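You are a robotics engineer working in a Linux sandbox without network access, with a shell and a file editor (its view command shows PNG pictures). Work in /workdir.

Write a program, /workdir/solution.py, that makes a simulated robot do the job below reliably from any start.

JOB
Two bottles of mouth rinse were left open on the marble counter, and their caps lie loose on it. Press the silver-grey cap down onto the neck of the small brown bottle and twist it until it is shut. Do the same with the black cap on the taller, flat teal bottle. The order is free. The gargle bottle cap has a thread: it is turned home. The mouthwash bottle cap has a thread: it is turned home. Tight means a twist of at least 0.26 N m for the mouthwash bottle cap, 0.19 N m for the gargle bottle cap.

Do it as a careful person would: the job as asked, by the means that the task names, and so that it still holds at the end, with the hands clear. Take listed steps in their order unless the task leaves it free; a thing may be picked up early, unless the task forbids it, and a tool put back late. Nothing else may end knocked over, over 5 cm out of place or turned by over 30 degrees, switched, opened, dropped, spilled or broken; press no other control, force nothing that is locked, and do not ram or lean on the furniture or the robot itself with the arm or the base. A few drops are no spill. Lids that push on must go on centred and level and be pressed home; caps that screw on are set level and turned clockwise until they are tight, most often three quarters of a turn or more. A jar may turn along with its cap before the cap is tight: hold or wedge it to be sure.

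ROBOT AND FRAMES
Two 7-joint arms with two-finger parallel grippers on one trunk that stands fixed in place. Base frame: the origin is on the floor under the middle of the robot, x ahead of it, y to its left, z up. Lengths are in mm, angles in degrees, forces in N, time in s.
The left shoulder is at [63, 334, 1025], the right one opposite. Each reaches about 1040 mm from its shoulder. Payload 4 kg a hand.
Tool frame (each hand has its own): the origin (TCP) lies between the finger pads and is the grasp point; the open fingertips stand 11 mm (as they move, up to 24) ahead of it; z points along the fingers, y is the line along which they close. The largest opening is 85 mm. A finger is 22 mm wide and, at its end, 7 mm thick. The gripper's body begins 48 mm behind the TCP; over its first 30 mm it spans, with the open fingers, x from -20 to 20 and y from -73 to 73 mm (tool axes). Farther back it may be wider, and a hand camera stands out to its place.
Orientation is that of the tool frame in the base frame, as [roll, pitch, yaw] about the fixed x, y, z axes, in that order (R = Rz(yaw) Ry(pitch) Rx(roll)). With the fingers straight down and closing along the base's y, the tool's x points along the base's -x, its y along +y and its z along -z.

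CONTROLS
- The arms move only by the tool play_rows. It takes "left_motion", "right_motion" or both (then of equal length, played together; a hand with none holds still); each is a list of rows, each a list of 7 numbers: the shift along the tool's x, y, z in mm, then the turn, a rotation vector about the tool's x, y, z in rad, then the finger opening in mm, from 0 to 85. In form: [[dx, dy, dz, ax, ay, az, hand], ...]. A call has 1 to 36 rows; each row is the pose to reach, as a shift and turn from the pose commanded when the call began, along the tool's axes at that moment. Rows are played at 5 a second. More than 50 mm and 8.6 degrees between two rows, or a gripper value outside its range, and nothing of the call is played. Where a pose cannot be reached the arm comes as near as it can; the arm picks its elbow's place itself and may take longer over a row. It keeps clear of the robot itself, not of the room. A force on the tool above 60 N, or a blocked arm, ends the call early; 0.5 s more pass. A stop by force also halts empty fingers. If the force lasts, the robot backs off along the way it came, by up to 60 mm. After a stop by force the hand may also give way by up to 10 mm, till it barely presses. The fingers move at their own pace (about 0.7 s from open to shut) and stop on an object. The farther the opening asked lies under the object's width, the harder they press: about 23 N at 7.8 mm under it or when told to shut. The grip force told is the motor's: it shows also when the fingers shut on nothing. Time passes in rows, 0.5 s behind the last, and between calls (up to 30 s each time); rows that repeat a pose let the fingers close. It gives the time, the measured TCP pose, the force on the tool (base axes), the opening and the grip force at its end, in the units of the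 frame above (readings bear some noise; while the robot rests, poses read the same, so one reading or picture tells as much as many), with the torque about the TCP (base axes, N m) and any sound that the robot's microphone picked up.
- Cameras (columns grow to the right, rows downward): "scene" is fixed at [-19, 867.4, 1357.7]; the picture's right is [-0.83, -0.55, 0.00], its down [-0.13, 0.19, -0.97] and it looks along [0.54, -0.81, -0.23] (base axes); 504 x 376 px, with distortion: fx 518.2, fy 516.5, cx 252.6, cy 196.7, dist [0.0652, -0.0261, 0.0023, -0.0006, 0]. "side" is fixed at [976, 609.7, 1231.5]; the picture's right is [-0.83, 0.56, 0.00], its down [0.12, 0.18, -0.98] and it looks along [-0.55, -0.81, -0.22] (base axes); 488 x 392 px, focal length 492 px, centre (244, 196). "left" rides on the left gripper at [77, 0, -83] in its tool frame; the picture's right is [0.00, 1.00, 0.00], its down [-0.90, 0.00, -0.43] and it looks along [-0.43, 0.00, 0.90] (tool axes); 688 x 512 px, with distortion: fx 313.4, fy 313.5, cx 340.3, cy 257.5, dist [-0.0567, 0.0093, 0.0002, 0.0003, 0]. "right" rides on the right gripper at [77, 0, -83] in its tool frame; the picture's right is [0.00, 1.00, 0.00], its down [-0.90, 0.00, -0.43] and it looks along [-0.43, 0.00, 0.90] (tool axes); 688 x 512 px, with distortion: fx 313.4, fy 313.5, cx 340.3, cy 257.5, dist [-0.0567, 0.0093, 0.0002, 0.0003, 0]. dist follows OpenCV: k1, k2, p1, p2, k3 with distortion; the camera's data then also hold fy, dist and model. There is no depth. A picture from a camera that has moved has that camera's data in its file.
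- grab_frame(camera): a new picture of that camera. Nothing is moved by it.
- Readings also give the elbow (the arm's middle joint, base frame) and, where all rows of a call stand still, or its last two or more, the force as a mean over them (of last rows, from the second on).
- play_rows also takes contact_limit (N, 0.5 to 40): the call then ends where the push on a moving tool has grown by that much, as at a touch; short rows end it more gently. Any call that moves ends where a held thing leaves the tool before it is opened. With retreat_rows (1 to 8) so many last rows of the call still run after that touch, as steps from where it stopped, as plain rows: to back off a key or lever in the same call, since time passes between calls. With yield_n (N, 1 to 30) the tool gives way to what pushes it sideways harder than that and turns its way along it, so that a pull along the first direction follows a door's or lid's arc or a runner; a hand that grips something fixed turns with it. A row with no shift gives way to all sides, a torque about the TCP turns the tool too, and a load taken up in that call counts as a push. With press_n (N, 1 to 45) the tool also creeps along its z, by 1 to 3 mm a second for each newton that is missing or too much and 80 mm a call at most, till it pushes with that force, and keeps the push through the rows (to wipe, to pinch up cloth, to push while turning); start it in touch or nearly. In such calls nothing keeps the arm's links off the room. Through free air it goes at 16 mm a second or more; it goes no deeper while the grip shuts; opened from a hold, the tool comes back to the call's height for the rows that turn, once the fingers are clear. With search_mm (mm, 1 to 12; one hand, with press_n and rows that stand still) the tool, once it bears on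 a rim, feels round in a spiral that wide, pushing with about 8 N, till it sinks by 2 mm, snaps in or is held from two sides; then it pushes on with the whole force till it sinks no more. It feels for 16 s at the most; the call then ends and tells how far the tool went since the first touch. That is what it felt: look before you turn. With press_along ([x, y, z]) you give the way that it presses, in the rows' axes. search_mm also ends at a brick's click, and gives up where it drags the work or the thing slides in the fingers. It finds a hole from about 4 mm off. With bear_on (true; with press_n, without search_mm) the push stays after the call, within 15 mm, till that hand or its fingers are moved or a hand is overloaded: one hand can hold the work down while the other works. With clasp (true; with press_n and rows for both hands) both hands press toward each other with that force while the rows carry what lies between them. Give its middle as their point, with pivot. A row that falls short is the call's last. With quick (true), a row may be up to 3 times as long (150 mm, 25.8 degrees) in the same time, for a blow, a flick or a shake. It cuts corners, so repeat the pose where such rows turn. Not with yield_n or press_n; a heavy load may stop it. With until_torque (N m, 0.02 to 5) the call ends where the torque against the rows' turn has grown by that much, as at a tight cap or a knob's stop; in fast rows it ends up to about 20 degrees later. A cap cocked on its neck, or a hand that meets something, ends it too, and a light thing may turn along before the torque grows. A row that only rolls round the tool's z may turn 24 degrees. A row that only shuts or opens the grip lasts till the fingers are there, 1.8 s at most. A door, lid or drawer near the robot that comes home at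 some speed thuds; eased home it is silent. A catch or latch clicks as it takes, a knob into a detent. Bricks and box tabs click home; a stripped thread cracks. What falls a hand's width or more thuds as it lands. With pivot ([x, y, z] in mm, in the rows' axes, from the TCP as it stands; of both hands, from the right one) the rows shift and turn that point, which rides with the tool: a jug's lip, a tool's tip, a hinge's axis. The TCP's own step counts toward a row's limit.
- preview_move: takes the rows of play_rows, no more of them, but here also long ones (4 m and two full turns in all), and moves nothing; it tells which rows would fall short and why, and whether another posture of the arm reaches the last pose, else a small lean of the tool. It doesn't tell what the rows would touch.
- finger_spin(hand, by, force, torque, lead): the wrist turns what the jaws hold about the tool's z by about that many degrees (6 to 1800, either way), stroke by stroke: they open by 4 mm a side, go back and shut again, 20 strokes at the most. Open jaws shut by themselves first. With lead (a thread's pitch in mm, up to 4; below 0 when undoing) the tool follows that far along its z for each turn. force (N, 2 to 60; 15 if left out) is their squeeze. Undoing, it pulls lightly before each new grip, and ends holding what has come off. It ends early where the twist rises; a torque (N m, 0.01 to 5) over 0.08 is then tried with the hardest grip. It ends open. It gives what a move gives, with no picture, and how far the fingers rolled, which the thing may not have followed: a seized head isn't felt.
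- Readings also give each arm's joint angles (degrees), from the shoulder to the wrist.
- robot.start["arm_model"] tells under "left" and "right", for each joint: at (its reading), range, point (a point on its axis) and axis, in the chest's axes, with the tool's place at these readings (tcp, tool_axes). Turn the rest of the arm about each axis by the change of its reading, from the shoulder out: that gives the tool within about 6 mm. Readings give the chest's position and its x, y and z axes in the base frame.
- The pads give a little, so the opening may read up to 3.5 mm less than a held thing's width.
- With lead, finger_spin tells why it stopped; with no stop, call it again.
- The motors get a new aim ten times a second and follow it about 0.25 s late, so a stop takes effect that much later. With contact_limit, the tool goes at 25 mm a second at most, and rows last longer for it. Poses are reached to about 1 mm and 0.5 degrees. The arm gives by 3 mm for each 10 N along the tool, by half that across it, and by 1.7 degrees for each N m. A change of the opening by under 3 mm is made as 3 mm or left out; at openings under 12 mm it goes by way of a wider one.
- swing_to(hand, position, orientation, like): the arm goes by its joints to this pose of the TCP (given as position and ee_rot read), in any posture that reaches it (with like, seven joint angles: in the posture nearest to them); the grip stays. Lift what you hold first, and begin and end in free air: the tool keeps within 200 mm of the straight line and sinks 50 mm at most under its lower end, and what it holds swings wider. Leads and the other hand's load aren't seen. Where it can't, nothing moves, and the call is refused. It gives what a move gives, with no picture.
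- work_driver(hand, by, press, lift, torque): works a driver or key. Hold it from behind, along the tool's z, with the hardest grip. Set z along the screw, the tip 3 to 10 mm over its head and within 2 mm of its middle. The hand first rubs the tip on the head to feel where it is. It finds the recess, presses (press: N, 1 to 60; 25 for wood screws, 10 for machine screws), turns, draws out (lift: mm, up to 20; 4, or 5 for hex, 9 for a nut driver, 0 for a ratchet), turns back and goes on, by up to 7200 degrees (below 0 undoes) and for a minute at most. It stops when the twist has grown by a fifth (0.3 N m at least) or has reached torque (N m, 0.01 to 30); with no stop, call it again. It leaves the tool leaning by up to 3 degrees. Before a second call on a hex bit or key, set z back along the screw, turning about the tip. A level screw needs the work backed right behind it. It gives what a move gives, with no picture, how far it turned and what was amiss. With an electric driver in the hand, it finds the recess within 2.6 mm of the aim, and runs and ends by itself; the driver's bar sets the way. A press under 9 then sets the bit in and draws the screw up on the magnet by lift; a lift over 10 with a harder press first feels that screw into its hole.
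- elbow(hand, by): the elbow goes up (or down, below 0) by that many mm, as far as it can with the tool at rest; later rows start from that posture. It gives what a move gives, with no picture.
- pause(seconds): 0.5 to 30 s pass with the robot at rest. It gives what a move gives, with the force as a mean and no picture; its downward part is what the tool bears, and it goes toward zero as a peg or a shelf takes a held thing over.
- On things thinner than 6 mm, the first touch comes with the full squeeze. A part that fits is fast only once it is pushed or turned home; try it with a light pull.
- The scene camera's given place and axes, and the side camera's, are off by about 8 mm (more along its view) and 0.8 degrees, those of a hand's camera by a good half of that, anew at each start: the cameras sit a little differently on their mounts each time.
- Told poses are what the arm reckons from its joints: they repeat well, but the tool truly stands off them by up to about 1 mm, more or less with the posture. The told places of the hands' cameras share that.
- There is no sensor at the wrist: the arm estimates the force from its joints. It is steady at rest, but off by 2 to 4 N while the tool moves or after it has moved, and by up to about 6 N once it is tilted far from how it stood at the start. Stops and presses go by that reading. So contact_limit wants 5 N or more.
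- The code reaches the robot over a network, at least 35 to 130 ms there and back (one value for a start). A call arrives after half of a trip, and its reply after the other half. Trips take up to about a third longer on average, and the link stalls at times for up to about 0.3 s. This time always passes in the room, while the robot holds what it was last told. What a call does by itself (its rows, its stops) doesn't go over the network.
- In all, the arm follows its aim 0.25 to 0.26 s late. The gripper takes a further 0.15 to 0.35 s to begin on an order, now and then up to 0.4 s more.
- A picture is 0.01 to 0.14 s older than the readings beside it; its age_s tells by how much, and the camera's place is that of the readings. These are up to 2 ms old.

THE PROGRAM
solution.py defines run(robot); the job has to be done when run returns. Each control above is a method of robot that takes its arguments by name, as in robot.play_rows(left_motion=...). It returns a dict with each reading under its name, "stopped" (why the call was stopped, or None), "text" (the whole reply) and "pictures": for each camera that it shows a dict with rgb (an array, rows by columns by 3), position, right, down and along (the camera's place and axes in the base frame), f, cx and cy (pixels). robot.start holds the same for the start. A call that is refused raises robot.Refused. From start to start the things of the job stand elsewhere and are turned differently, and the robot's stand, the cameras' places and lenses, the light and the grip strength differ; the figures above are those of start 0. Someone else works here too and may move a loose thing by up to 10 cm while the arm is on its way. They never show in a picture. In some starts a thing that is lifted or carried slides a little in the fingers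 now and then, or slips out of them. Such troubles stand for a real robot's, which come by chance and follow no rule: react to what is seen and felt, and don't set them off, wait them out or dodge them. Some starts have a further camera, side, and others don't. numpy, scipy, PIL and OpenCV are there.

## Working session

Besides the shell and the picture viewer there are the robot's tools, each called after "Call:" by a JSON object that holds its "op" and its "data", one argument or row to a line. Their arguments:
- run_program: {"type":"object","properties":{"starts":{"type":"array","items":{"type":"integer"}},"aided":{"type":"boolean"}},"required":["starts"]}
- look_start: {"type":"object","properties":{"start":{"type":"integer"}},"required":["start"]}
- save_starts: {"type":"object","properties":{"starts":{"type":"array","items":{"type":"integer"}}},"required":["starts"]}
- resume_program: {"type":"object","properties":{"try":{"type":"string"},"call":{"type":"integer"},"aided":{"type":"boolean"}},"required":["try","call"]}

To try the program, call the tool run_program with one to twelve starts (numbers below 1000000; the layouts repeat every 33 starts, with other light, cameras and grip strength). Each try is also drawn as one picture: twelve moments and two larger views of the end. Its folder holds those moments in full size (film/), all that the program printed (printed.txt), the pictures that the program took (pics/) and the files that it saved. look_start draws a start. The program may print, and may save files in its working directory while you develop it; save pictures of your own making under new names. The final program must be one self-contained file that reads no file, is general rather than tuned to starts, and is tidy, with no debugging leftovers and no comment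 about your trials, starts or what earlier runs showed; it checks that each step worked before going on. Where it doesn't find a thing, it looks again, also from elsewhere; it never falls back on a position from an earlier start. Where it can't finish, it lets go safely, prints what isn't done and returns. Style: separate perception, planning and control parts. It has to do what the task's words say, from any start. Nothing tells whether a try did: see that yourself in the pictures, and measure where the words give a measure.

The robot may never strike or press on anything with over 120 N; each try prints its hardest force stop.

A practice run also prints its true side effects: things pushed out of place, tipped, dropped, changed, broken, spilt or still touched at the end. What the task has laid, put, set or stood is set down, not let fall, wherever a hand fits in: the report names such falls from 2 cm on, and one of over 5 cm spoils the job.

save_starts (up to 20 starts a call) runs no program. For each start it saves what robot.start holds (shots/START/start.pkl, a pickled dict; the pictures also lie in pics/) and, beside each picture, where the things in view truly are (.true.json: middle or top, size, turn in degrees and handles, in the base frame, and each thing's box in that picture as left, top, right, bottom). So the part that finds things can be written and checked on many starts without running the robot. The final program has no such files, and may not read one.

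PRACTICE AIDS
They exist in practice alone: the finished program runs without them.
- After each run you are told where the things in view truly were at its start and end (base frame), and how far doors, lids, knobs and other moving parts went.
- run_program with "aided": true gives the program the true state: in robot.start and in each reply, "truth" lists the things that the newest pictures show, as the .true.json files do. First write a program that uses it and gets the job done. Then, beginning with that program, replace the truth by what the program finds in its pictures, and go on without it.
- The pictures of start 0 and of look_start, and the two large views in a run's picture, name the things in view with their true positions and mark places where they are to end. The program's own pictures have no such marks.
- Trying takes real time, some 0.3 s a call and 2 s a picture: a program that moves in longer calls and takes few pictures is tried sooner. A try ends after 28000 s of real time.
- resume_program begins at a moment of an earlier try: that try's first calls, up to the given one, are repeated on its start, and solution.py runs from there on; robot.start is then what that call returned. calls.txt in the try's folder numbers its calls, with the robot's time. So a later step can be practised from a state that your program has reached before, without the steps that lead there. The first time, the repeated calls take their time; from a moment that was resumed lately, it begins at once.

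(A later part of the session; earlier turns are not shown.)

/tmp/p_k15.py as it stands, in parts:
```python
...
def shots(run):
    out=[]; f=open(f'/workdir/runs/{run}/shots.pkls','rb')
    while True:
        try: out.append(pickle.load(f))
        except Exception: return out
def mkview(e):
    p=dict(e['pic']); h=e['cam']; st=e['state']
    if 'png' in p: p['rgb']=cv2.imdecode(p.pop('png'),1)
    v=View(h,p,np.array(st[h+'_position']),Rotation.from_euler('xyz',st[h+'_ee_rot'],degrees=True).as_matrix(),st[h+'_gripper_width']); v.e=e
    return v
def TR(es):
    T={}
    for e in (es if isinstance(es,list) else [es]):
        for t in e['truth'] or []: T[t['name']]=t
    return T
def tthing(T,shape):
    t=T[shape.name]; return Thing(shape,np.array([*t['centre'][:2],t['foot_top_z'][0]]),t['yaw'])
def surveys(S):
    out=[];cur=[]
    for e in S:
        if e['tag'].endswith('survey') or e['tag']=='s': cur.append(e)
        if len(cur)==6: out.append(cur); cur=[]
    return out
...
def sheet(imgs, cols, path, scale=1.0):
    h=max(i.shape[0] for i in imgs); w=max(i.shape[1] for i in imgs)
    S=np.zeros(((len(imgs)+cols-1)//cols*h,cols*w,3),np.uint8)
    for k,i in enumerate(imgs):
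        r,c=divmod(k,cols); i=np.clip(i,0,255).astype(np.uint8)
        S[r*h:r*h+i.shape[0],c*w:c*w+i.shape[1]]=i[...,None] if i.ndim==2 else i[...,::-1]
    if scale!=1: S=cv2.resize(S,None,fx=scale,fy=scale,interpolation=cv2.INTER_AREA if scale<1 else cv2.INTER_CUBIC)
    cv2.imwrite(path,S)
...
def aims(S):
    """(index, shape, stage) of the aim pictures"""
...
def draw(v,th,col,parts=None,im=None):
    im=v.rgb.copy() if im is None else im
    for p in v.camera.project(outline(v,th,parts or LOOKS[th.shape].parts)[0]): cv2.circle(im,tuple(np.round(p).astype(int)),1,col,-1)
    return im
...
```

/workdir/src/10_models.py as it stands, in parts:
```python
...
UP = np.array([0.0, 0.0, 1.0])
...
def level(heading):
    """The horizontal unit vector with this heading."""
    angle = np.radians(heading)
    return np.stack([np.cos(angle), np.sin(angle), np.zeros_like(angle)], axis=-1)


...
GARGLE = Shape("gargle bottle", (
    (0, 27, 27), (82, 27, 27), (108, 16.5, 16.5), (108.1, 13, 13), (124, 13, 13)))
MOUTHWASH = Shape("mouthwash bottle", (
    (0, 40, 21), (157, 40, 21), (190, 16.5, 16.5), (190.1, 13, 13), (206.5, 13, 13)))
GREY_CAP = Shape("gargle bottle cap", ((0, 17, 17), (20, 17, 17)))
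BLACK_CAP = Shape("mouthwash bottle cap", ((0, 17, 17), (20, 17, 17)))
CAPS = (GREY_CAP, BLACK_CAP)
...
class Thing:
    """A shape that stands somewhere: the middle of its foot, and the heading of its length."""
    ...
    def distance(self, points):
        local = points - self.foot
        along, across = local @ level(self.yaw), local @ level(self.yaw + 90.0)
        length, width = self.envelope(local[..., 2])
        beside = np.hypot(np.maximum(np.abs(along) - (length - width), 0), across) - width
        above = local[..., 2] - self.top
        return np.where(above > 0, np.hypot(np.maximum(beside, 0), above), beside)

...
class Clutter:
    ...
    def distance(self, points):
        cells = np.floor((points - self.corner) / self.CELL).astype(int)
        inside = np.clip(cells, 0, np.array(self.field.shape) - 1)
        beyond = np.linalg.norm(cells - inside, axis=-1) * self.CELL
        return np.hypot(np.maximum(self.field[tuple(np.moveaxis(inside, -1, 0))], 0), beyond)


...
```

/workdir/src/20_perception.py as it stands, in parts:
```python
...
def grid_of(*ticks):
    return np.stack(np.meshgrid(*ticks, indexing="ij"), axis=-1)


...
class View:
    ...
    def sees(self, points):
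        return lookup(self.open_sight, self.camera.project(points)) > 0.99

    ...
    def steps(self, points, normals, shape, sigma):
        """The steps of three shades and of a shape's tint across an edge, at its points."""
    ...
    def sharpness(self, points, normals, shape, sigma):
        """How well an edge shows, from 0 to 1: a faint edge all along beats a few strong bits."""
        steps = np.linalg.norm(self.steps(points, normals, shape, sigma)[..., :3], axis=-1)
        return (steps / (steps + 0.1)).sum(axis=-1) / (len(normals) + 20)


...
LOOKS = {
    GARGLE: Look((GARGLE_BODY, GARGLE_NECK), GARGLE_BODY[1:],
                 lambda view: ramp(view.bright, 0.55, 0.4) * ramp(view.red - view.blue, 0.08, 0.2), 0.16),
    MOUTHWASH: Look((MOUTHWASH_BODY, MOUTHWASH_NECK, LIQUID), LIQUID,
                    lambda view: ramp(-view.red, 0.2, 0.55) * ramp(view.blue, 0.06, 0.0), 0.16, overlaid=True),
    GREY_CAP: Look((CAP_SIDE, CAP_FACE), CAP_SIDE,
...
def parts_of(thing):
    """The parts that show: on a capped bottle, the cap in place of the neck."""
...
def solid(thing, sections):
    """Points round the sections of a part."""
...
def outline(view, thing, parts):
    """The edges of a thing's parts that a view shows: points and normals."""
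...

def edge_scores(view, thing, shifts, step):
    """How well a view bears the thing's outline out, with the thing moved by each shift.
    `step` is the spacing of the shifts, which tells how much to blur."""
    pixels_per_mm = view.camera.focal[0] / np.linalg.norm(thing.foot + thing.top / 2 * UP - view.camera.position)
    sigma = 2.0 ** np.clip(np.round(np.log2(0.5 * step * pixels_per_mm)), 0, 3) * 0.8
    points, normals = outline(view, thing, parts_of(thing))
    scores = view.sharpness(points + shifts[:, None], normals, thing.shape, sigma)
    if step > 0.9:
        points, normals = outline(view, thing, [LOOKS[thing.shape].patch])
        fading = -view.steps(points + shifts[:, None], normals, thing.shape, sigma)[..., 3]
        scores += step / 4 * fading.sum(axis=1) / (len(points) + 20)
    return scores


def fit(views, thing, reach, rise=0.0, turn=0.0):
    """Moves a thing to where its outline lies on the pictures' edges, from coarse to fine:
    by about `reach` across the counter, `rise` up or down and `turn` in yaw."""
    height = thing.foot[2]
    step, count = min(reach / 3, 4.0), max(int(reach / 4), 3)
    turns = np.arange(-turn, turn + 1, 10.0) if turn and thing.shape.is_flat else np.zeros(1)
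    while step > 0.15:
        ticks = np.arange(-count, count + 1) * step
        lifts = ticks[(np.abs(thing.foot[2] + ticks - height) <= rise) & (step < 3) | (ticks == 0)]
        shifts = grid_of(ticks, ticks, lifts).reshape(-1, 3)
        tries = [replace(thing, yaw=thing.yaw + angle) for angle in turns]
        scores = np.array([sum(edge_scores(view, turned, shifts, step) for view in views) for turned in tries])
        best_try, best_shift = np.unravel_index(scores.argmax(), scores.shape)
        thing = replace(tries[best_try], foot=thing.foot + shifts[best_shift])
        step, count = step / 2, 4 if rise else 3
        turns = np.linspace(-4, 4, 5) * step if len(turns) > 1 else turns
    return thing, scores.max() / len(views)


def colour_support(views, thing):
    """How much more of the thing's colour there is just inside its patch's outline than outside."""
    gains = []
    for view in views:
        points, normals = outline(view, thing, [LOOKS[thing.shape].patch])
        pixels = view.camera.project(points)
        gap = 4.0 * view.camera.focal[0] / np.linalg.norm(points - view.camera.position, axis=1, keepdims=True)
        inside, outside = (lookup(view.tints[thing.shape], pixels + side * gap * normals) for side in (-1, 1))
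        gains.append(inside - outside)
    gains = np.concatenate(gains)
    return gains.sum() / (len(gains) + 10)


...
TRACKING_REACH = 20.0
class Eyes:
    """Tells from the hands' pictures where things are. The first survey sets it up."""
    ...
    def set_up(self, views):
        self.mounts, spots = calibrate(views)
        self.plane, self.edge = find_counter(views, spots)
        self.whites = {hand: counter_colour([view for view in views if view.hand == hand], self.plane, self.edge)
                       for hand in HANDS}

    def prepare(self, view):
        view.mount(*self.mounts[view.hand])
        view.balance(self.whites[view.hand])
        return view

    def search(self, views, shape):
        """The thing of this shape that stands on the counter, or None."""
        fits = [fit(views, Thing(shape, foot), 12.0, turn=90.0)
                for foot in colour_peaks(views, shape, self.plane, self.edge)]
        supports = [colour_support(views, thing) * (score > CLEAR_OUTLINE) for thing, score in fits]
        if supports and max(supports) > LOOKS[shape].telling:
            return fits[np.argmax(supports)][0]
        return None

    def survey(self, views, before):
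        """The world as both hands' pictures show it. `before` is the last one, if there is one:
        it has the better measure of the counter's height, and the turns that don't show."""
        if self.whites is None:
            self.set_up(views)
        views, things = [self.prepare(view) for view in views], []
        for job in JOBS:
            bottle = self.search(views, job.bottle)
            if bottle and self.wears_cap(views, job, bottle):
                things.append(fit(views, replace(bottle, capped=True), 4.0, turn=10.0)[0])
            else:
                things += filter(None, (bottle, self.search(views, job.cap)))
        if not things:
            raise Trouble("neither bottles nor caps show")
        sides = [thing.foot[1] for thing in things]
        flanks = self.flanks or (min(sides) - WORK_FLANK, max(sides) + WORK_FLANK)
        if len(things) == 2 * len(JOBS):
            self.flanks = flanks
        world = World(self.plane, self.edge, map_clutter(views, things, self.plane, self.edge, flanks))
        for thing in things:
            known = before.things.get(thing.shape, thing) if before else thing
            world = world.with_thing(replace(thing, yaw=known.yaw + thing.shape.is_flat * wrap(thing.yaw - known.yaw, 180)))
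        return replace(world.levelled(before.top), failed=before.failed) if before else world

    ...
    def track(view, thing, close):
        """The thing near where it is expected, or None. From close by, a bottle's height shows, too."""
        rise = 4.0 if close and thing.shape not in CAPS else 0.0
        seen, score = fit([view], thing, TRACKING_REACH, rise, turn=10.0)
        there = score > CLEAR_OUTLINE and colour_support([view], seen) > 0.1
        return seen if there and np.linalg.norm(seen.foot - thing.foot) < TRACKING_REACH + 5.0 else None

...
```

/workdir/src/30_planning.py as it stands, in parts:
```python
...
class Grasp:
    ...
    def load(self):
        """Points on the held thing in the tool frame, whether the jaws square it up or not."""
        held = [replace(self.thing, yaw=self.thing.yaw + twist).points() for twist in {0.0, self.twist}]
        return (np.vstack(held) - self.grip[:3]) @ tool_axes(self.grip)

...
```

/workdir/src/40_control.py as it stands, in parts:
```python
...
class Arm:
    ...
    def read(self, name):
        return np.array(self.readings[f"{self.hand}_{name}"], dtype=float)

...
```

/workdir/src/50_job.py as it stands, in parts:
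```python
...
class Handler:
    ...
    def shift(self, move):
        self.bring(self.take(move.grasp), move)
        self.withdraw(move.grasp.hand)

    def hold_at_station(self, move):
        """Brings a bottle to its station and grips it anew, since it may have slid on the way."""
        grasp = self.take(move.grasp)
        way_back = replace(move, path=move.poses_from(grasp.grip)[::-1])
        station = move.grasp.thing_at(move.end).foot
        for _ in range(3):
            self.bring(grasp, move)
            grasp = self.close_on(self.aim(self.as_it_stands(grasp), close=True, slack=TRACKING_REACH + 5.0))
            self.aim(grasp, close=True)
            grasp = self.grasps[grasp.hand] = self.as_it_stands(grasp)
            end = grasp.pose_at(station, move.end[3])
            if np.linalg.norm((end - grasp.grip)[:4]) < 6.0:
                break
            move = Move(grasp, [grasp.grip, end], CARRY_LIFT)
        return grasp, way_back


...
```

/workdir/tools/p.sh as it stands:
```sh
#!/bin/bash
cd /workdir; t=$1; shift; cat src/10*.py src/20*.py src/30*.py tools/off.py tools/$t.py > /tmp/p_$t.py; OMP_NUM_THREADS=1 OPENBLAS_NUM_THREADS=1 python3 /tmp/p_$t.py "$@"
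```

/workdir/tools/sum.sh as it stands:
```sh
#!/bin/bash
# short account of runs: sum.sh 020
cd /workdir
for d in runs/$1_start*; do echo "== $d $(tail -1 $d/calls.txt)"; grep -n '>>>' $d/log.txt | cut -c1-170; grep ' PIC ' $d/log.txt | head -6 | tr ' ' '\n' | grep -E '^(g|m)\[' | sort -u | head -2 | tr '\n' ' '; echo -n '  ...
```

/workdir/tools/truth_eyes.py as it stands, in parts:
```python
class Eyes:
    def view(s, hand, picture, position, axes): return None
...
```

Call:
{"op": "run_program", "data": {
  "starts": [0,8,4],
  "aided": true
}}

```text
start 0: the program ran to its end; ended at 1214 s after 696 calls; force stops 0; side effects: none; picture: runs/020_start0/film.png
truly, at the start (base frame, mm): gargle bottle middle [781.0, 68.0, 904.0], turned 112.0 degrees; mouthwash bottle middle [781.0, -56.0, 945.0], turned -97.0 degrees
truly, at the end (base frame, mm): gargle bottle middle [780.0, 68.0, 904.0], turned 110.0 degrees; mouthwash bottle middle [783.0, -44.0, 945.0], turned -100.0 degrees; developer bottle pump middle [745.0, -415.0, 1044.0], slid to -0.0 (shut 0.0, open 12.0); developer bottle middle [750.0, -415.0, 934.0], turned -90.0 degrees; mouthwash bottle cap middle [783.0, -44.0, 1050.0], turned 16.0 degrees; face towel middle [762.0, 403.0, 853.0], its own corners [[663.0, 506.0, 853.0], [657.0, 309.0, 853.0], [856.0, 302.0, 853.0], [862.0, 500.0, 853.0]], 100% lying open; gargle bottle cap middle [780.0, 68.0, 968.0], turned -39.0 degrees; heated roller middle [800.0, 225.0, 881.0], turned 180.0 degrees
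truly, parts that move: developer bottle pump slides from 0 (shut) to 12 (open) mm: -0 at the start, -0 to -0 on the way, -0 at the end; roller case button slides from 0 (shut) to 2 (open) mm: -0 at the start, -0 to -0 on the way, -0 at the end; roller case lid turns from 0 (shut) to 100 (open) degrees: -0 at the start, -0 to -0 on the way, -0 at the end; wax warmer dial turns from 0 (shut) to 180 (open) degrees: 0 at the start, 0 to 0 on the way, 0 at the end; straightener arm turns from 0 (shut) to 9 (open) degrees: 9 at the start, 9 to 9 on the way, 9 at the end; facial steamer switch turns from -7 (shut) to 7 (open) degrees: -7 at the start, -7 to -7 on the way, -7 at the end; kettle lid turns from 0 (shut) to 82 (open) degrees: -0 at the start, -0 to -0 on the way, -0 at the end; straightener heat switch slides from 0 (shut) to 20 (open) mm: 0 at the start, 0 to 0 on the way, 0 at the end
the gargle bottle cap isn't where it was; letting go and looking again
the gargle bottle cap isn't where it was; letting go and looking again
the mouthwash bottle cap is tight: it has borne a twist of 0.53 N m
the mouthwash bottle isn't where it was; letting go and looking again
the gargle bottle cap is tight: it has borne a twist of 0.41 N m

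start 8: the program ran to its end; ended at 779 s after 464 calls; force stops 0; side effects: none; picture: runs/020_start8/film.png
truly, at the start (base frame, mm): gargle bottle middle [745.0, 66.0, 904.0], turned 105.0 degrees; mouthwash bottle middle [744.0, -113.0, 945.0], turned -106.0 degrees; gargle bottle cap middle [660.0, 170.0, 860.0], turned 180.0 degrees; heated roller middle [750.0, 225.0, 881.0], turned 180.0 degrees
truly, at the end (base frame, mm): gargle bottle middle [726.0, -27.0, 904.0], turned 120.0 degrees; mouthwash bottle middle [715.0, -116.0, 945.0], turned -93.0 degrees; developer bottle pump middle [695.0, -415.0, 1044.0], slid to -0.0 (shut 0.0, open 12.0); mouthwash bottle cap middle [715.0, -116.0, 1050.0], turned -97.0 degrees; developer bottle middle [700.0, -415.0, 934.0], turned -90.0 degrees; face towel middle [712.0, 403.0, 853.0], its own corners [[613.0, 506.0, 853.0], [607.0, 309.0, 853.0], [806.0, 302.0, 853.0], [812.0, 500.0, 853.0]], 100% lying open; heated roller middle [750.0, 225.0, 881.0], turned 180.0 degrees; gargle bottle cap middle [726.0, -27.0, 968.0], turned -119.0 degrees; straightener arm middle [816.0, -265.0, 897.0], turned to 9.0 degrees (shut 0.0, open 9.0); gargling cup middle [690.0, -575.0, 895.0], turned 180.0 degrees
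truly, parts that move: developer bottle pump slides from 0 (shut) to 12 (open) mm: -0 at the start, -0 to -0 on the way, -0 at the end; straightener arm turns from 0 (shut) to 9 (open) degrees: 9 at the start, 9 to 9 on the way, 9 at the end; roller case button slides from 0 (shut) to 2 (open) mm: -0 at the start, -0 to -0 on the way, -0 at the end; roller case lid turns from 0 (shut) to 100 (open) degrees: -0 at the start, -0 to -0 on the way, -0 at the end; facial steamer switch turns from -7 (shut) to 7 (open) degrees: -7 at the start, -7 to -7 on the way, -7 at the end; wax warmer dial turns from 0 (shut) to 180 (open) degrees: 0 at the start, 0 to 0 on the way, 0 at the end; kettle lid turns from 0 (shut) to 82 (open) degrees: -0 at the start, -0 to -0 on the way, -0 at the end; kettle switch turns from 0 (shut) to 14 (open) degrees: 0 at the start, 0 to 0 on the way, 0 at the end
the gargle bottle isn't where it was; letting go and looking again
the gargle bottle cap is tight: it has borne a twist of 0.40 N m
the mouthwash bottle cap is tight: it has borne a twist of 0.46 N m
the mouthwash bottle isn't where it was; letting go and looking again

start 4: the program ran to its end; ended at 779 s after 461 calls; force stops 0; side effects: none; picture: runs/020_start4/film.png
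truly, at the start (base frame, mm): gargle bottle middle [763.0, 73.0, 904.0], turned -46.0 degrees; mouthwash bottle middle [762.0, -49.0, 945.0], turned 124.0 degrees; developer bottle pump middle [695.0, -415.0, 1044.0], slid to -0.0 (shut 0.0, open 12.0); mouthwash bottle cap middle [650.0, -170.0, 860.0], turned 180.0 degrees; developer bottle middle [700.0, -415.0, 934.0], turned -90.0 degrees
truly, at the end (base frame, mm): gargle bottle middle [674.0, 70.0, 904.0], turned -47.0 degrees; mouthwash bottle middle [764.0, -51.0, 945.0], turned 138.0 degrees; developer bottle pump middle [695.0, -415.0, 1044.0], slid to -0.0 (shut 0.0, open 12.0); developer bottle middle [700.0, -415.0, 934.0], turned -90.0 degrees; gargle bottle cap middle [674.0, 70.0, 968.0], turned -55.0 degrees; face towel middle [712.0, 403.0, 853.0], its own corners [[613.0, 506.0, 853.0], [607.0, 309.0, 853.0], [806.0, 302.0, 853.0], [812.0, 500.0, 853.0]], 100% lying open; mouthwash bottle cap middle [764.0, -51.0, 1050.0], turned -55.0 degrees; heated roller middle [750.0, 225.0, 881.0], turned 180.0 degrees; straightener arm middle [816.0, -265.0, 897.0], turned to 9.0 degrees (shut 0.0, open 9.0); gargling cup middle [690.0, -575.0, 895.0], turned 180.0 degrees
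truly, parts that move: developer bottle pump slides from 0 (shut) to 12 (open) mm: -0 at the start, -0 to -0 on the way, -0 at the end; straightener arm turns from 0 (shut) to 9 (open) degrees: 9 at the start, 9 to 9 on the way, 9 at the end; roller case button slides from 0 (shut) to 2 (open) mm: -0 at the start, -0 to -0 on the way, -0 at the end; roller case lid turns from 0 (shut) to 100 (open) degrees: -0 at the start, -0 to -0 on the way, -0 at the end; facial steamer switch turns from -7 (shut) to 7 (open) degrees: -7 at the start, -7 to -7 on the way, -7 at the end; wax warmer dial turns from 0 (shut) to 180 (open) degrees: 0 at the start, 0 to 0 on the way, 0 at the end; towel warmer button slides from 0 (shut) to 2 (open) mm: -0 at the start, -0 to -0 on the way, -0 at the end; straightener heat switch slides from 0 (shut) to 20 (open) mm: 0 at the start, 0 to 0 on the way, 0 at the end
the gargle bottle isn't where it was; letting go and looking again
the gargle bottle cap is tight: it has borne a twist of 0.36 N m
the mouthwash bottle cap is tight: it has borne a twist of 0.63 N m
the mouthwash bottle isn't where it was; letting go and looking again
```

```bash
cd /workdir && tools/sum.sh 020
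```

```text
== runs/020_start0 696 1213.8 s swing_to
65:>>> the gargle bottle cap isn't where it was; letting go and looking again
143:>>> the gargle bottle cap isn't where it was; letting go and looking again
363:>>> the mouthwash bottle cap is tight: it has borne a twist of 0.53 N m
399:>>> the mouthwash bottle isn't where it was; letting go and looking again
560:>>> the gargle bottle cap is tight: it has borne a twist of 0.41 N m
g[781,68,904]y112t0 m[781,-56,945]y-97t0  -> gC[780,68,968]y-39t0 g[780,68,904]y110t0 mC[783,-44,1050]y16t0 m[783,-44,945]y-100t0 
== runs/020_start4 461 778.7 s swing_to
38:>>> the gargle bottle isn't where it was; letting go and looking again
152:>>> the gargle bottle cap is tight: it has borne a twist of 0.36 N m
319:>>> the mouthwash bottle cap is tight: it has borne a twist of 0.63 N m
357:>>> the mouthwash bottle isn't where it was; letting go and looking again
g[763,73,904]y-46t0 m[762,-49,945]y124t0  -> gC[674,70,968]y-55t0 g[674,70,904]y-47t0 mC[764,-51,1050]y-55t0 m[764,-51,945]y138t0 
== runs/020_start8 464 779.1 s swing_to
35:>>> the gargle bottle isn't where it was; letting go and looking again
152:>>> the gargle bottle cap is tight: it has borne a twist of 0.40 N m
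325:>>> the mouthwash bottle cap is tight: it has borne a twist of 0.46 N m
361:>>> the mouthwash bottle isn't where it was; letting go and looking again
g[745,66,904]y105t0 m[744,-113,945]y-106t0  -> gC[726,-27,968]y-119t0 g[726,-27,904]y120t0 mC[715,-116,1050]y-97t0 m[715,-116,945]y-93t0 
```

```bash
cd /workdir && f() { sed -n "$2" runs/$1/log.txt | sed 's/ j \[.*\] / /; s/hold_at_station/has/' | cut -c1-170; }; f 020_start0 '58,66p;136,143p;384,400p'; echo; f 020_start4 '342,358p'
```

```text
    track gargle bottle moved [ 0.5 -0.2 -0.2] 0.0 err [-0.9  0.8 -0.7] e 0.54 c 0.51
64 117s fetch/take/swing l  p [ 500.2  320.2 1180. ] F [-0.8  1.   2.7] Mz -0.12 -0.32 oy -90.0 w 85.1 
65 118s fetch/take/set_fingers l  p [ 500.2  320.2 1180. ] F [-0.7  1.   2.7] Mz -0.12 -0.33 oy -90.0 w 62.5 
66 121s fetch/take l  p [ 650.6  182.5 1069.3] F [-0.9  1.6  1. ] Mz -0.08 -0.35 oy -90.0 w 62.5 
67 128s fetch/take/descend l {'contact_limit': 14.0} p [711.6 168.6 920.4] F [0.1 0.6 2.7] Mz 0.05 -0.35 oy -90.0 w 62.5 
69 fetch/take/aim PIC left g[657,99,904]y112t0 m[781,-56,945]y-97t0 gC[710,170,860]y180t0 mC[700,-170,860]y180t0
    track gargle bottle cap None
>>> the gargle bottle cap isn't where it was; letting go and looking again
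70 130s let_go/withdraw/set_fingers l  p [711.6 168.5 920.7] F [0.2 0.6 2.7] Mz 0.05 -0.38 oy -90.0 w 62.5 
    track gargle bottle moved [ 0.   0.2 -0.2] 0.0 err [-0.6 -0.1 -0.7] e 0.58 c 0.56
148 252s fetch/take/swing l  p [ 500.   320.4 1180.2] F [-0.7  2.6  0.4] Mz -0.41 -0.62 oy -50.7 w 85.1 
149 253s fetch/take/set_fingers l  p [ 500.   320.4 1180.2] F [-0.7  2.6  0.4] Mz -0.4 -0.62 oy -50.7 w 62.5 
150 256s fetch/take l  p [ 652.9  183.2 1070.1] F [-1.3  1.9  0.3] Mz -0.15 -0.6 oy -50.7 w 62.5 
151 263s fetch/take/descend l {'contact_limit': 14.0} p [710.5 168.6 920.1] F [-1.6 -0.2 -0.3] Mz -0.1 -0.6 oy -50.7 w 62.5 
153 fetch/take/aim PIC left g[657,102,904]y116t0 m[781,-56,945]y-97t0 gC[710,170,860]y180t0 mC[700,-170,860]y180t0
    track gargle bottle cap None
>>> the gargle bottle cap isn't where it was; letting go and looking again
416 survey PIC left g[657,102,904]y116t0 m[784,-57,945]y-146t0 gC[710,170,860]y180t0 mC[784,-57,1050]y-30t0
417 752s survey/swing l  p [ 500.3  320.5 1180.3] F [-2.   2.6  0. ] Mz -0.31 -0.16 oy -90.2 w 85.1 
418 754s survey r  p [ 539.7 -149.2 1136.5] F [-0.9  0.8 -1.3] Mz -0.29 -0.36 oy -90.2 w 85.1 
420 survey PIC right g[657,102,904]y116t0 m[784,-57,945]y-146t0 mC[784,-57,1050]y-30t0 gC[710,170,860]y180t0
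421 757s survey r  p [ 639.6 -110.3 1149.7] F [-1.9  0.5 -0.4] Mz -0.02 -0.38 oy -90.2 w 85.1 
423 survey PIC right g[657,102,904]y116t0 m[784,-57,945]y-146t0 mC[784,-57,1050]y-30t0 gC[710,170,860]y180t0
424 762s survey r  p [ 659.4 -289.8 1150.5] F [ 0.1  1.8 -1.5] Mz -0.08 -0.18 oy -90.2 w 85.1 
426 survey PIC right g[657,102,904]y116t0 m[784,-57,945]y-146t0 mC[784,-57,1050]y-30t0 gC[710,170,860]y180t0
427 767s survey/swing r  p [ 499.8 -319.9 1179.8] F [-1.   1.3 -1.4] Mz -0.31 -0.33 oy -90.2 w 85.1 
    world 850.1 620.0 g[656.8 101.5]4 gC[710.  168.8]0 m+[784.2 -56.6]34
428 778s shift/take/swing r  p [ 619.7 -270.1 1169.5] F [-1.7  0.4 -0.2] Mz -0.31 -0.14 oy -90.2 w 85.1 
429 779s shift/take/set_fingers r  p [ 619.7 -270.  1169.7] F [-1.6  0.3 -0.1] Mz -0.31 -0.14 oy -90.2 w 85.1 
430 782s shift/take r  p [ 712.5 -102.9 1139.9] F [-1.4  0.8 -0.8] Mz -0.25 -0.34 oy -90.2 w 85.1 
432 shift/take/descend PIC right g[657,102,904]y116t0 m[784,-57,945]y-146t0 mC[784,-57,1050]y-30t0 gC[710,170,860]y180t0
    track mouthwash bottle moved [11.2  7.   0. ] -2.0 err [11.4  7.4  0.1] e 0.51 c 0.52
>>> the mouthwash bottle isn't where it was; letting go and looking again
433 784s let_go/withdraw/set_fingers r  p [ 712.3 -103.4 1140.1] F [-1.3  0.6 -0.7] Mz -0.29 -0.34 oy -90.2 w 85.1 

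365 survey PIC left g[674,70,904]y-47t0 m[731,-58,945]y175t0 gC[674,70,968]y-55t0 mC[731,-58,1050]y-17t0
366 614s survey/swing l  p [ 499.8  319.8 1180.1] F [0.3 0.4 0.4] Mz -0.19 -0.17 oy -90.2 w 84.9 
367 616s survey r  p [ 519.4  -60.  1150.2] F [0.6 0.6 0. ] Mz -0.4 -0.14 oy -90.0 w 85.1 
369 survey PIC right g[674,70,904]y-47t0 m[731,-58,945]y175t0 mC[731,-58,1050]y-17t0 gC[674,70,968]y-55t0
370 620s survey r  p [ 589.  -200.2 1170.3] F [-1.6  2.7  1.5] Mz -0.07 -0.03 oy -90.0 w 85.1 
372 survey PIC right g[674,70,904]y-47t0 m[731,-58,945]y175t0 mC[731,-58,1050]y-17t0 gC[674,70,968]y-55t0
373 623s survey r  p [ 689.7 -229.9 1145.5] F [-1.6  3.1  2.3] Mz -0.4 -0.12 oy -90.0 w 85.1 
375 survey PIC right g[674,70,904]y-47t0 m[731,-58,945]y175t0 mC[731,-58,1050]y-17t0 gC[674,70,968]y-55t0
376 628s survey/swing r  p [ 499.7 -320.2 1179.6] F [ 0.4  2.7 -0.1] Mz -0.46 -0.08 oy -90.0 w 85.1 
    world 849.2 570.0 g+[674.4  70.4]-0 m+[731.2 -57.8]-5
377 637s shift/take/swing l  p [ 619.7  270.  1169.9] F [-0.7 -2.8  2.7] Mz 0.37 -0.38 oy -89.8 w 84.9 
378 638s shift/take/set_fingers l  p [ 619.8  270.1 1170. ] F [-0.7 -2.6  2.8] Mz 0.34 -0.37 oy -89.8 w 84.9 
379 643s shift/take l  p [ 646.9  -49.8 1139.3] F [-1.4 -2.2 -0.5] Mz 0.31 -0.31 oy -89.8 w 84.9 
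381 shift/take/descend PIC left g[674,70,904]y-47t0 m[731,-58,945]y175t0 mC[731,-58,1050]y-17t0 gC[674,70,968]y-55t0
    track mouthwash bottle moved [13.5 -2.5  0. ] -4.0 err [13.7 -2.3 -0.8] e 0.53 c 0.50
>>> the mouthwash bottle isn't where it was; letting go and looking again
382 646s let_go/withdraw/set_fingers l  p [ 646.1  -50.7 1139.6] F [-1.4 -2.6 -0.3] Mz 0.37 -0.31 oy -89.8 w 84.9 
```

```bash
cd /workdir && cat > tools/k16.py <<'E'
run=sys.argv[1]; ns=eval(sys.argv[2]); shape={'g':GARGLE,'m':MOUTHWASH,'gC':GREY_CAP,'mC':BLACK_CAP}[sys.argv[3]]
S=shots(run); E=Eyes(); E.set_up([mkview(e) for e in surveys(S)[0]])
T={}; ims=[]
for e in S:
    T.update(TR(e))
    if e['n'] in ns:
        v=E.prepare(mkview(e)); th=tthing(T,shape)
        if shape not in CAPS: th=replace(th,capped=T[shape.name+' cap']['centre'][2]>900)
        for reach in (20.,4.):
            s,sc=fit([v],th,reach,0,turn=10.)
            print(e['n'],reach,f"e {sc:.2f} c {colour_support([v],s):.2f} c0 {colour_support([v],th):.2f}",s.foot-th.foot,s.yaw-th.yaw)
            if reach==20: im=draw(v,s,(255,0,0),parts_of(s))
        ims+= [im, np.dstack([v.tints[shape]*255]*3)]
sheet(ims,2,'/workdir/view/a.png')
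E
tools/p.sh k16 020_start0 '[69,153]' gC
```

```text
69 20.0 e 0.29 c 0.67 c0 0.27 [-8.5 -2.5  0. ] 0.0
69 4.0 e 0.44 c 0.27 c0 0.27 [ 0.  -0.5  0. ] 0.0
153 20.0 e 0.26 c 0.60 c0 0.25 [-8.25 -2.5   0.  ] 0.0
153 4.0 e 0.41 c 0.24 c0 0.25 [ 0.17 -0.5   0.  ] 0.0
```

View /workdir/view/a.png

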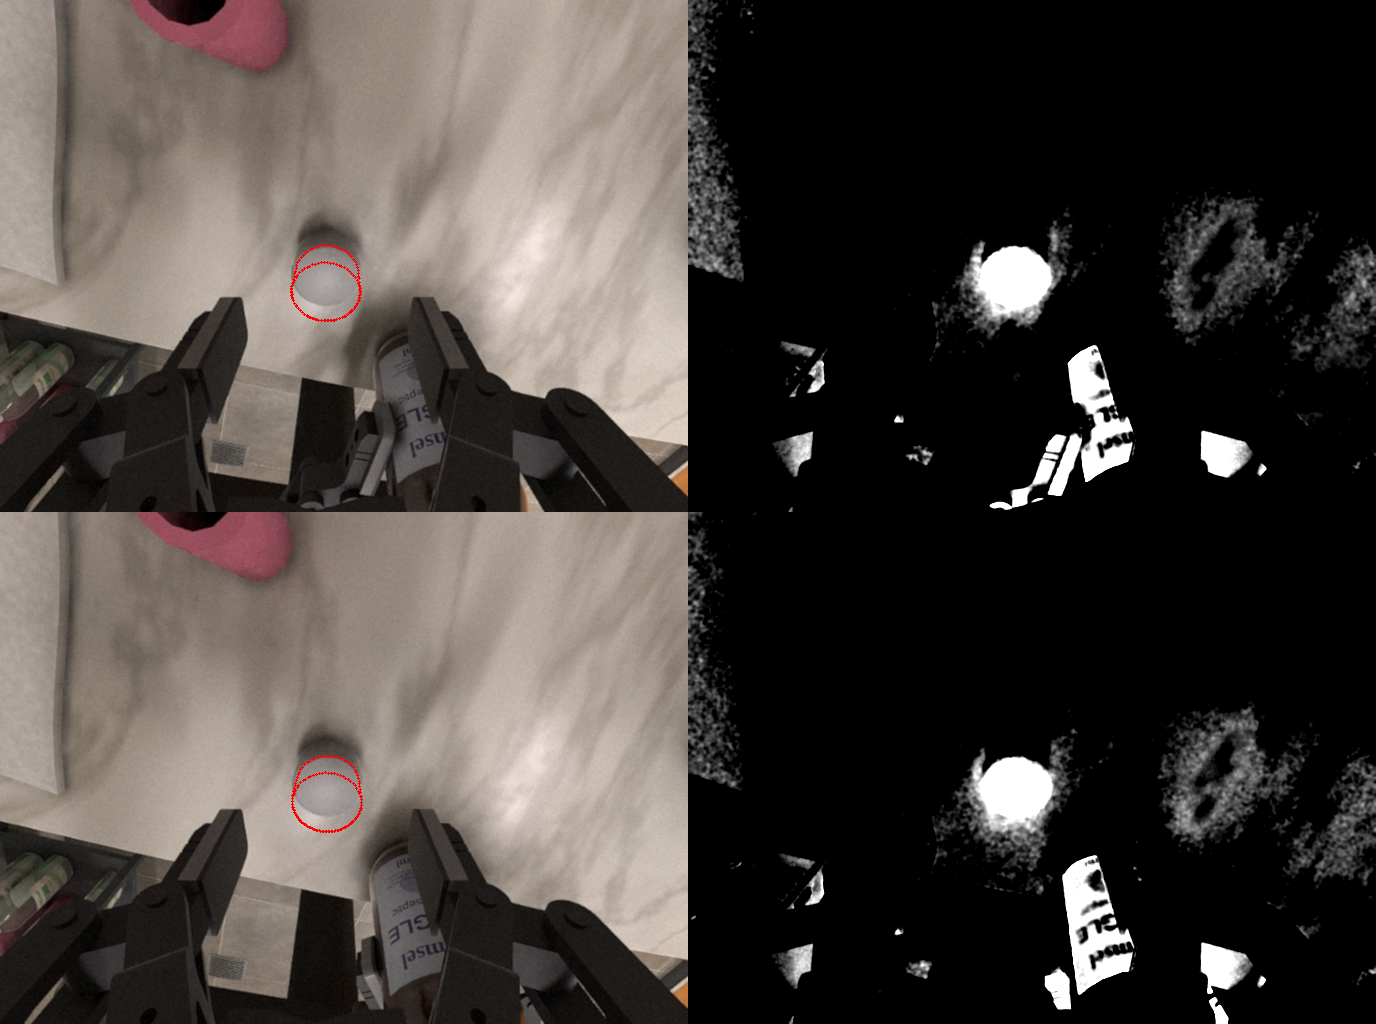

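```bash
cd /workdir && cat > tools/k17.py <<'E'
# collects all tracking pictures into /tmp/tracks.pkl: (run, shot, calibration, true thing, close)
import re
out=[]
NAMES={s.name:s for s in LOOKS}
for d in sorted(glob.glob('/workdir/runs/0*/shots.pkls')):
    run=d.split('/')[-2]
    if run<'011' or run.startswith('019'): continue
    cache=f'/workdir/runs/{run}/tracks.pkl'
    if os.path.exists(cache): continue
    S=shots(run)
    if not surveys(S) or not S[0]['truth']: continue
    E=Eyes(); E.set_up([mkview(e) for e in surveys(S)[0]]); cal=(E.mounts,E.whites)
    L=open(f'/workdir/runs/{run}/log.txt').read().split('\n'); want={}
    for a,b in zip(L,L[1:]):
        m=re.match(r'    track (.*?) (moved|None)',b)
        if m and ' PIC ' in a: want[int(a.split()[0])]=NAMES[m[1]]
    if run<'013': want={S[k]['n']:sh for k,sh,st in aims(S)}
    T={}; rows=[]
    for e in S:
        T.update(TR(e))
        if e['n'] in want and want[e['n']].name in TR(e):
            sh=want[e['n']]; th=tthing(T,sh)
            if sh not in CAPS: th=replace(th,capped=T[sh.name+' cap']['centre'][2]>950 and np.hypot(*np.subtract(T[sh.name+' cap']['centre'],T[sh.name]['centre'])[:2])<6)
            p=np.array(e['state'][e['cam']+'_position'])
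            rows.append((run,e,cal,sh.name,th.foot,th.yaw,th.capped,bool(th.distance(p)<12)))
    pickle.dump(rows,open(cache,'wb')); print(run,len(rows))
E
cat > tools/k18.py <<'E'
NAMES={s.name:s for s in LOOKS}
rows=[r for f in sorted(glob.glob('/workdir/runs/*/tracks.pkl')) for r in pickle.load(open(f,'rb'))]
half=int(sys.argv[1]); rng=np.random.default_rng(1); res={}; t0=time.time()
for run,e,cal,name,foot,yaw,capped,close in rows[half::2]:
    E=Eyes(); E.mounts,E.whites=cal; v=E.prepare(mkview(e)); th=Thing(NAMES[name],foot,yaw,capped)
    if v.sees(solid(th,LOOKS[th.shape].patch)).mean()<0.5: continue
    for off in (1.5,5,12):
        st=replace(th,foot=th.foot+off*level(rng.uniform(0,360))+(0,0,rng.uniform(-1,1)),yaw=th.yaw+rng.uniform(-4,4))
        r=E.track(v,st,close); err=99 if r is None else np.linalg.norm((r.foot-th.foot)[:2])
        res.setdefault((name,close,off),[]).append(err)
        if err>(2.5 if close else 5): print(run,e['n'],e['tag'][-12:],name,capped,close,off,f'{err:.1f}')
for k in sorted(res): a=np.array(res[k]); print(k,len(a),f'med {np.median(a):.1f} max {a.max():.1f} bad {(a>5).sum()}')
print(time.time()-t0)
E
tools/p.sh k17; (tools/p.sh k18 0 > /tmp/a.txt 2>&1 & sleep 2; tools/p.sh k18 1 > /tmp/b.txt 2>&1; wait); cat /tmp/a.txt /tmp/b.txt | grep -v '^(' | cut -c1-100 | tail -70
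```

```text
011_start1 16
012_start0 0
012_start3 18
012_start4 22
012_start5 0
012_start6 26
012_start7 18
012_start8 31
012_start9 18
013_start0 76
013_start8 33
020_start0 71
020_start4 44
020_start8 44
012_start6 308 ift/take/aim mouthwash bottle True False 1.5 15.0
012_start6 308 ift/take/aim mouthwash bottle True False 5 15.0
012_start7 186 ift/take/aim mouthwash bottle False True 1.5 2.7
012_start7 186 ift/take/aim mouthwash bottle False True 5 2.6
012_start7 186 ift/take/aim mouthwash bottle False True 12 2.5
012_start8 83 aim gargle bottle False True 12 12.3
013_start0 763 eck/take/aim mouthwash bottle cap False False 5 99.0
013_start0 842 ift/take/aim mouthwash bottle True False 12 6.2
020_start0 463 take/descend mouthwash bottle True False 1.5 14.2
020_start0 463 take/descend mouthwash bottle True False 12 14.9
020_start4 381 take/descend mouthwash bottle True False 1.5 13.4
020_start4 381 take/descend mouthwash bottle True False 5 13.4
020_start4 381 take/descend mouthwash bottle True False 12 14.1
020_start8 384 take/descend mouthwash bottle True False 1.5 13.7
020_start8 384 take/descend mouthwash bottle True False 5 14.2
020_start8 384 take/descend mouthwash bottle True False 12 14.2
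202.67009782791138
012_start6 58 take/aim gargle bottle cap False False 1.5 99.0
012_start7 183 ift/take/aim mouthwash bottle False True 1.5 2.5
012_start7 183 ift/take/aim mouthwash bottle False True 5 2.6
012_start7 183 ift/take/aim mouthwash bottle False True 12 2.5
012_start7 200 aim mouthwash bottle False True 1.5 2.6
012_start7 200 aim mouthwash bottle False True 5 2.5
012_start7 200 aim mouthwash bottle False True 12 2.5
013_start0 766 eck/take/aim mouthwash bottle cap False False 12 99.0
013_start0 839 ift/take/aim mouthwash bottle True False 5 5.9
013_start0 1143 ift/take/aim gargle bottle True False 5 6.1
013_start0 1143 ift/take/aim gargle bottle True False 12 6.1
020_start0 69 tch/take/aim gargle bottle cap False False 1.5 99.0
020_start0 69 tch/take/aim gargle bottle cap False False 5 99.0
020_start0 69 tch/take/aim gargle bottle cap False False 12 99.0
020_start0 153 tch/take/aim gargle bottle cap False False 1.5 99.0
020_start0 153 tch/take/aim gargle bottle cap False False 12 99.0
020_start0 432 take/descend mouthwash bottle True False 1.5 14.1
020_start0 432 take/descend mouthwash bottle True False 5 14.0
209.5645353794098
```

```bash
cd /workdir && python3 - <<'E'
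def sub(path, old, new):
    s=open(path).read(); assert s.count(old)==1, (path, old[:60], s.count(old)); open(path,'w').write(s.replace(old,new))
P='src/20_perception.py'
s=open(P).read()
a=s.index('def edge_scores('); b=s.index('def colour_support(')
s=s[:a]+'''def edge_scores(view, thing, shifts, step):
    """How well a view bears the thing's outline out, with the thing moved by each shift.
    `step` is the spacing of the shifts: the wider, the more blur, and the more the colour counts."""
    pixels_per_mm = view.camera.focal[0] / np.linalg.norm(thing.foot + thing.top / 2 * UP - view.camera.position)
    sigma = 2.0 ** np.clip(np.round(np.log2(0.5 * step * pixels_per_mm)), 0, 3) * 0.8
    points, normals = outline(view, thing, parts_of(thing))
    scores = view.sharpness(points + shifts[:, None], normals, thing.shape, sigma)
    if step > 0.9:
        points, normals = outline(view, thing, [LOOKS[thing.shape].patch])
        fading = -view.steps(points + shifts[:, None], normals, thing.shape, sigma)[..., 3]
        scores += (step / 4) ** 2 * fading.sum(axis=1) / (len(points) + 20)
    return scores


def fit(views, thing, step, count, rise=0.0, turn=0.0):
    """Moves a thing to where its outline lies on the pictures' edges, from coarse to fine: by about
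    `count` steps across the counter, `rise` up or down and `turn` in yaw. Also returns the score."""
    height = thing.foot[2]
    turns = np.arange(-turn, turn + 1, 10.0) if turn and thing.shape.is_flat else np.zeros(1)
    lifting = False
    while step > 0.15:
        ticks = np.arange(-count, count + 1) * step
        lifts = ticks[(np.abs(thing.foot[2] + ticks - height) <= rise) & lifting | (ticks == 0)]
        shifts = grid_of(ticks, ticks, lifts).reshape(-1, 3)
        tries = [replace(thing, yaw=thing.yaw + angle) for angle in turns]
        scores = np.array([sum(edge_scores(view, turned, shifts, step) for view in views) for turned in tries])
        best_try, best_shift = np.unravel_index(scores.argmax(), scores.shape)
        thing = replace(tries[best_try], foot=thing.foot + shifts[best_shift])
        step, count, lifting = step / 2, 4 if rise else 3, True
        turns = np.linspace(-4, 4, 5) * step if len(turns) > 1 else turns
    return thing, scores.max() / len(views)


'''+s[b:]
open(P,'w').write(s)
sub(P,"fit(views, Thing(shape, foot), 12.0, turn=90.0)","fit(views, Thing(shape, foot), 4.0, 3, turn=90.0)")
sub(P,"fit(views, replace(bottle, capped=True), 4.0, turn=10.0)","fit(views, replace(bottle, capped=True), 1.4, 3, turn=10.0)")
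sub(P,'''        seen, score = fit([view], thing, TRACKING_REACH, rise, turn=10.0)
''','''        fits = [fit([view], thing, step, int(TRACKING_REACH / step), rise, turn=10.0) for step in (4.0, 1.6)]
        seen, score = max(fits, key=lambda found: found[1])
''')
E
(tools/p.sh k18 0 > /tmp/a.txt 2>&1 & sleep 2; tools/p.sh k18 1 > /tmp/b.txt 2>&1; wait); cat /tmp/a.txt /tmp/b.txt | grep -v '^(' | cut -c1-100 | tail -70
```

```text
012_start6 27 ift/take/aim gargle bottle False False 5 5.0
012_start7 186 ift/take/aim mouthwash bottle False True 1.5 2.7
012_start7 186 ift/take/aim mouthwash bottle False True 5 2.6
012_start7 186 ift/take/aim mouthwash bottle False True 12 2.6
012_start8 66 ift/take/aim gargle bottle False False 5 7.6
013_start0 763 eck/take/aim mouthwash bottle cap False False 1.5 99.0
013_start0 763 eck/take/aim mouthwash bottle cap False False 5 99.0
013_start0 763 eck/take/aim mouthwash bottle cap False False 12 99.0
013_start0 842 ift/take/aim mouthwash bottle True False 1.5 6.4
013_start0 842 ift/take/aim mouthwash bottle True False 12 6.2
020_start0 127 ion/take/aim gargle bottle False False 1.5 10.4
020_start0 127 ion/take/aim gargle bottle False False 5 6.3
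020_start0 127 ion/take/aim gargle bottle False False 12 10.6
020_start0 535 ion/take/aim gargle bottle False False 1.5 9.8
020_start0 535 ion/take/aim gargle bottle False False 5 10.0
020_start0 535 ion/take/aim gargle bottle False False 12 9.3
353.61597776412964
012_start7 63 ift/take/aim gargle bottle False False 1.5 7.5
012_start7 63 ift/take/aim gargle bottle False False 12 8.0
012_start7 183 ift/take/aim mouthwash bottle False True 1.5 2.5
012_start7 183 ift/take/aim mouthwash bottle False True 5 2.6
012_start7 183 ift/take/aim mouthwash bottle False True 12 2.5
012_start7 200 aim mouthwash bottle False True 1.5 2.6
012_start7 200 aim mouthwash bottle False True 5 2.6
012_start7 200 aim mouthwash bottle False True 12 2.6
012_start8 63 ift/take/aim gargle bottle False False 1.5 10.0
012_start8 63 ift/take/aim gargle bottle False False 5 6.3
013_start0 766 eck/take/aim mouthwash bottle cap False False 12 99.0
013_start0 839 ift/take/aim mouthwash bottle True False 5 6.0
013_start0 1143 ift/take/aim gargle bottle True False 12 6.1
013_start8 39 ion/take/aim gargle bottle False False 5 6.5
368.86141657829285
```

```bash
cd /workdir && cat > tools/k19.py <<'E'
NAMES={s.name:s for s in LOOKS}
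rows=[r for f in sorted(glob.glob('/workdir/runs/*/tracks.pkl')) for r in pickle.load(open(f,'rb'))]
half=int(sys.argv[1]); rng=np.random.default_rng(1); res=[]
for run,e,cal,name,foot,yaw,capped,close in rows[half::2]:
    E=Eyes(); E.mounts,E.whites=cal; v=E.prepare(mkview(e)); th=Thing(NAMES[name],foot,yaw,capped)
    if v.sees(solid(th,LOOKS[th.shape].patch)).mean()<0.5 or 'neck' in e['tag'] or 'eck/take' in e['tag']: continue
    rise = 4.0 if close and th.shape not in CAPS else 0.0
    for off in (2,5,12):
        st=replace(th,foot=th.foot+off*level(rng.uniform(0,360))+(0,0,rng.uniform(-1,1)),yaw=th.yaw+rng.uniform(-4,4))
        c=[]
        for step,count in ((4.,5),(1.6,12),(1.3,3)):
            s,sc=fit([v],st,step,count,rise,10.)
            c.append((sc,colour_support([v],s),np.linalg.norm((s.foot-st.foot)[:2]),np.linalg.norm((s.foot-th.foot)[:2])))
        res.append((run,e['n'],name,close,off,np.array(c)))
pickle.dump(res,open(f'/tmp/cands{half}.pkl','wb'))
E
(tools/p.sh k19 0 > /tmp/a.txt 2>&1 & sleep 2; tools/p.sh k19 1 > /tmp/b.txt 2>&1; wait); cat /tmp/a.txt /tmp/b.txt; cat > /tmp/sel.py <<'E'
import pickle,numpy as np
R=pickle.load(open('/tmp/cands0.pkl','rb'))+pickle.load(open('/tmp/cands1.pkl','rb'))
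print(len(R))
for use in ([0],[1],[0,2],[0,1,2],[1,2]):
  for lam in (0,0.002,0.004,0.007):
    for mu in (0,0.1):
        if len(use)==1 and (lam or mu): continue
        out={}
        for run,n,name,close,off,c in R:
            c=c[use]; k=(c[:,0]+mu*c[:,1]-lam*c[:,2]).argmax(); bad=c[k,3]>(3 if close else 5) or c[k,0]<0.32
            out[off,close]=out.get((off,close),0)+bad
        print(use,lam,mu,[int(out[k]) for k in sorted(out)])
E
python3 /tmp/sel.py
```

```text
1182
[0] 0 0 [7, 0, 6, 0, 4, 1]
[1] 0 0 [5, 0, 6, 0, 5, 0]
[0, 2] 0 0 [2, 0, 4, 0, 7, 1]
[0, 2] 0 0.1 [1, 0, 3, 0, 5, 1]
[0, 2] 0.002 0 [1, 0, 4, 0, 7, 1]
[0, 2] 0.002 0.1 [1, 0, 3, 0, 5, 1]
[0, 2] 0.004 0 [1, 0, 4, 0, 8, 1]
[0, 2] 0.004 0.1 [1, 0, 3, 0, 5, 1]
[0, 2] 0.007 0 [1, 0, 5, 0, 10, 1]
[0, 2] 0.007 0.1 [0, 0, 3, 0, 9, 1]
[0, 1, 2] 0 0 [5, 0, 8, 0, 7, 0]
[0, 1, 2] 0 0.1 [3, 0, 4, 0, 4, 0]
[0, 1, 2] 0.002 0 [4, 0, 8, 0, 7, 0]
[0, 1, 2] 0.002 0.1 [1, 0, 3, 0, 3, 0]
[0, 1, 2] 0.004 0 [2, 0, 5, 0, 7, 0]
[0, 1, 2] 0.004 0.1 [1, 0, 3, 0, 3, 0]
[0, 1, 2] 0.007 0 [1, 0, 6, 0, 9, 0]
[0, 1, 2] 0.007 0.1 [0, 0, 3, 0, 8, 0]
[1, 2] 0 0 [4, 0, 8, 0, 7, 0]
[1, 2] 0 0.1 [2, 0, 4, 0, 5, 0]
[1, 2] 0.002 0 [3, 0, 8, 0, 7, 0]
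[1, 2] 0.002 0.1 [1, 0, 3, 0, 5, 0]
[1, 2] 0.004 0 [1, 0, 5, 0, 8, 0]
[1, 2] 0.004 0.1 [1, 0, 3, 0, 6, 0]
[1, 2] 0.007 0 [1, 0, 6, 0, 10, 0]
[1, 2] 0.007 0.1 [1, 0, 3, 0, 10, 0]
```

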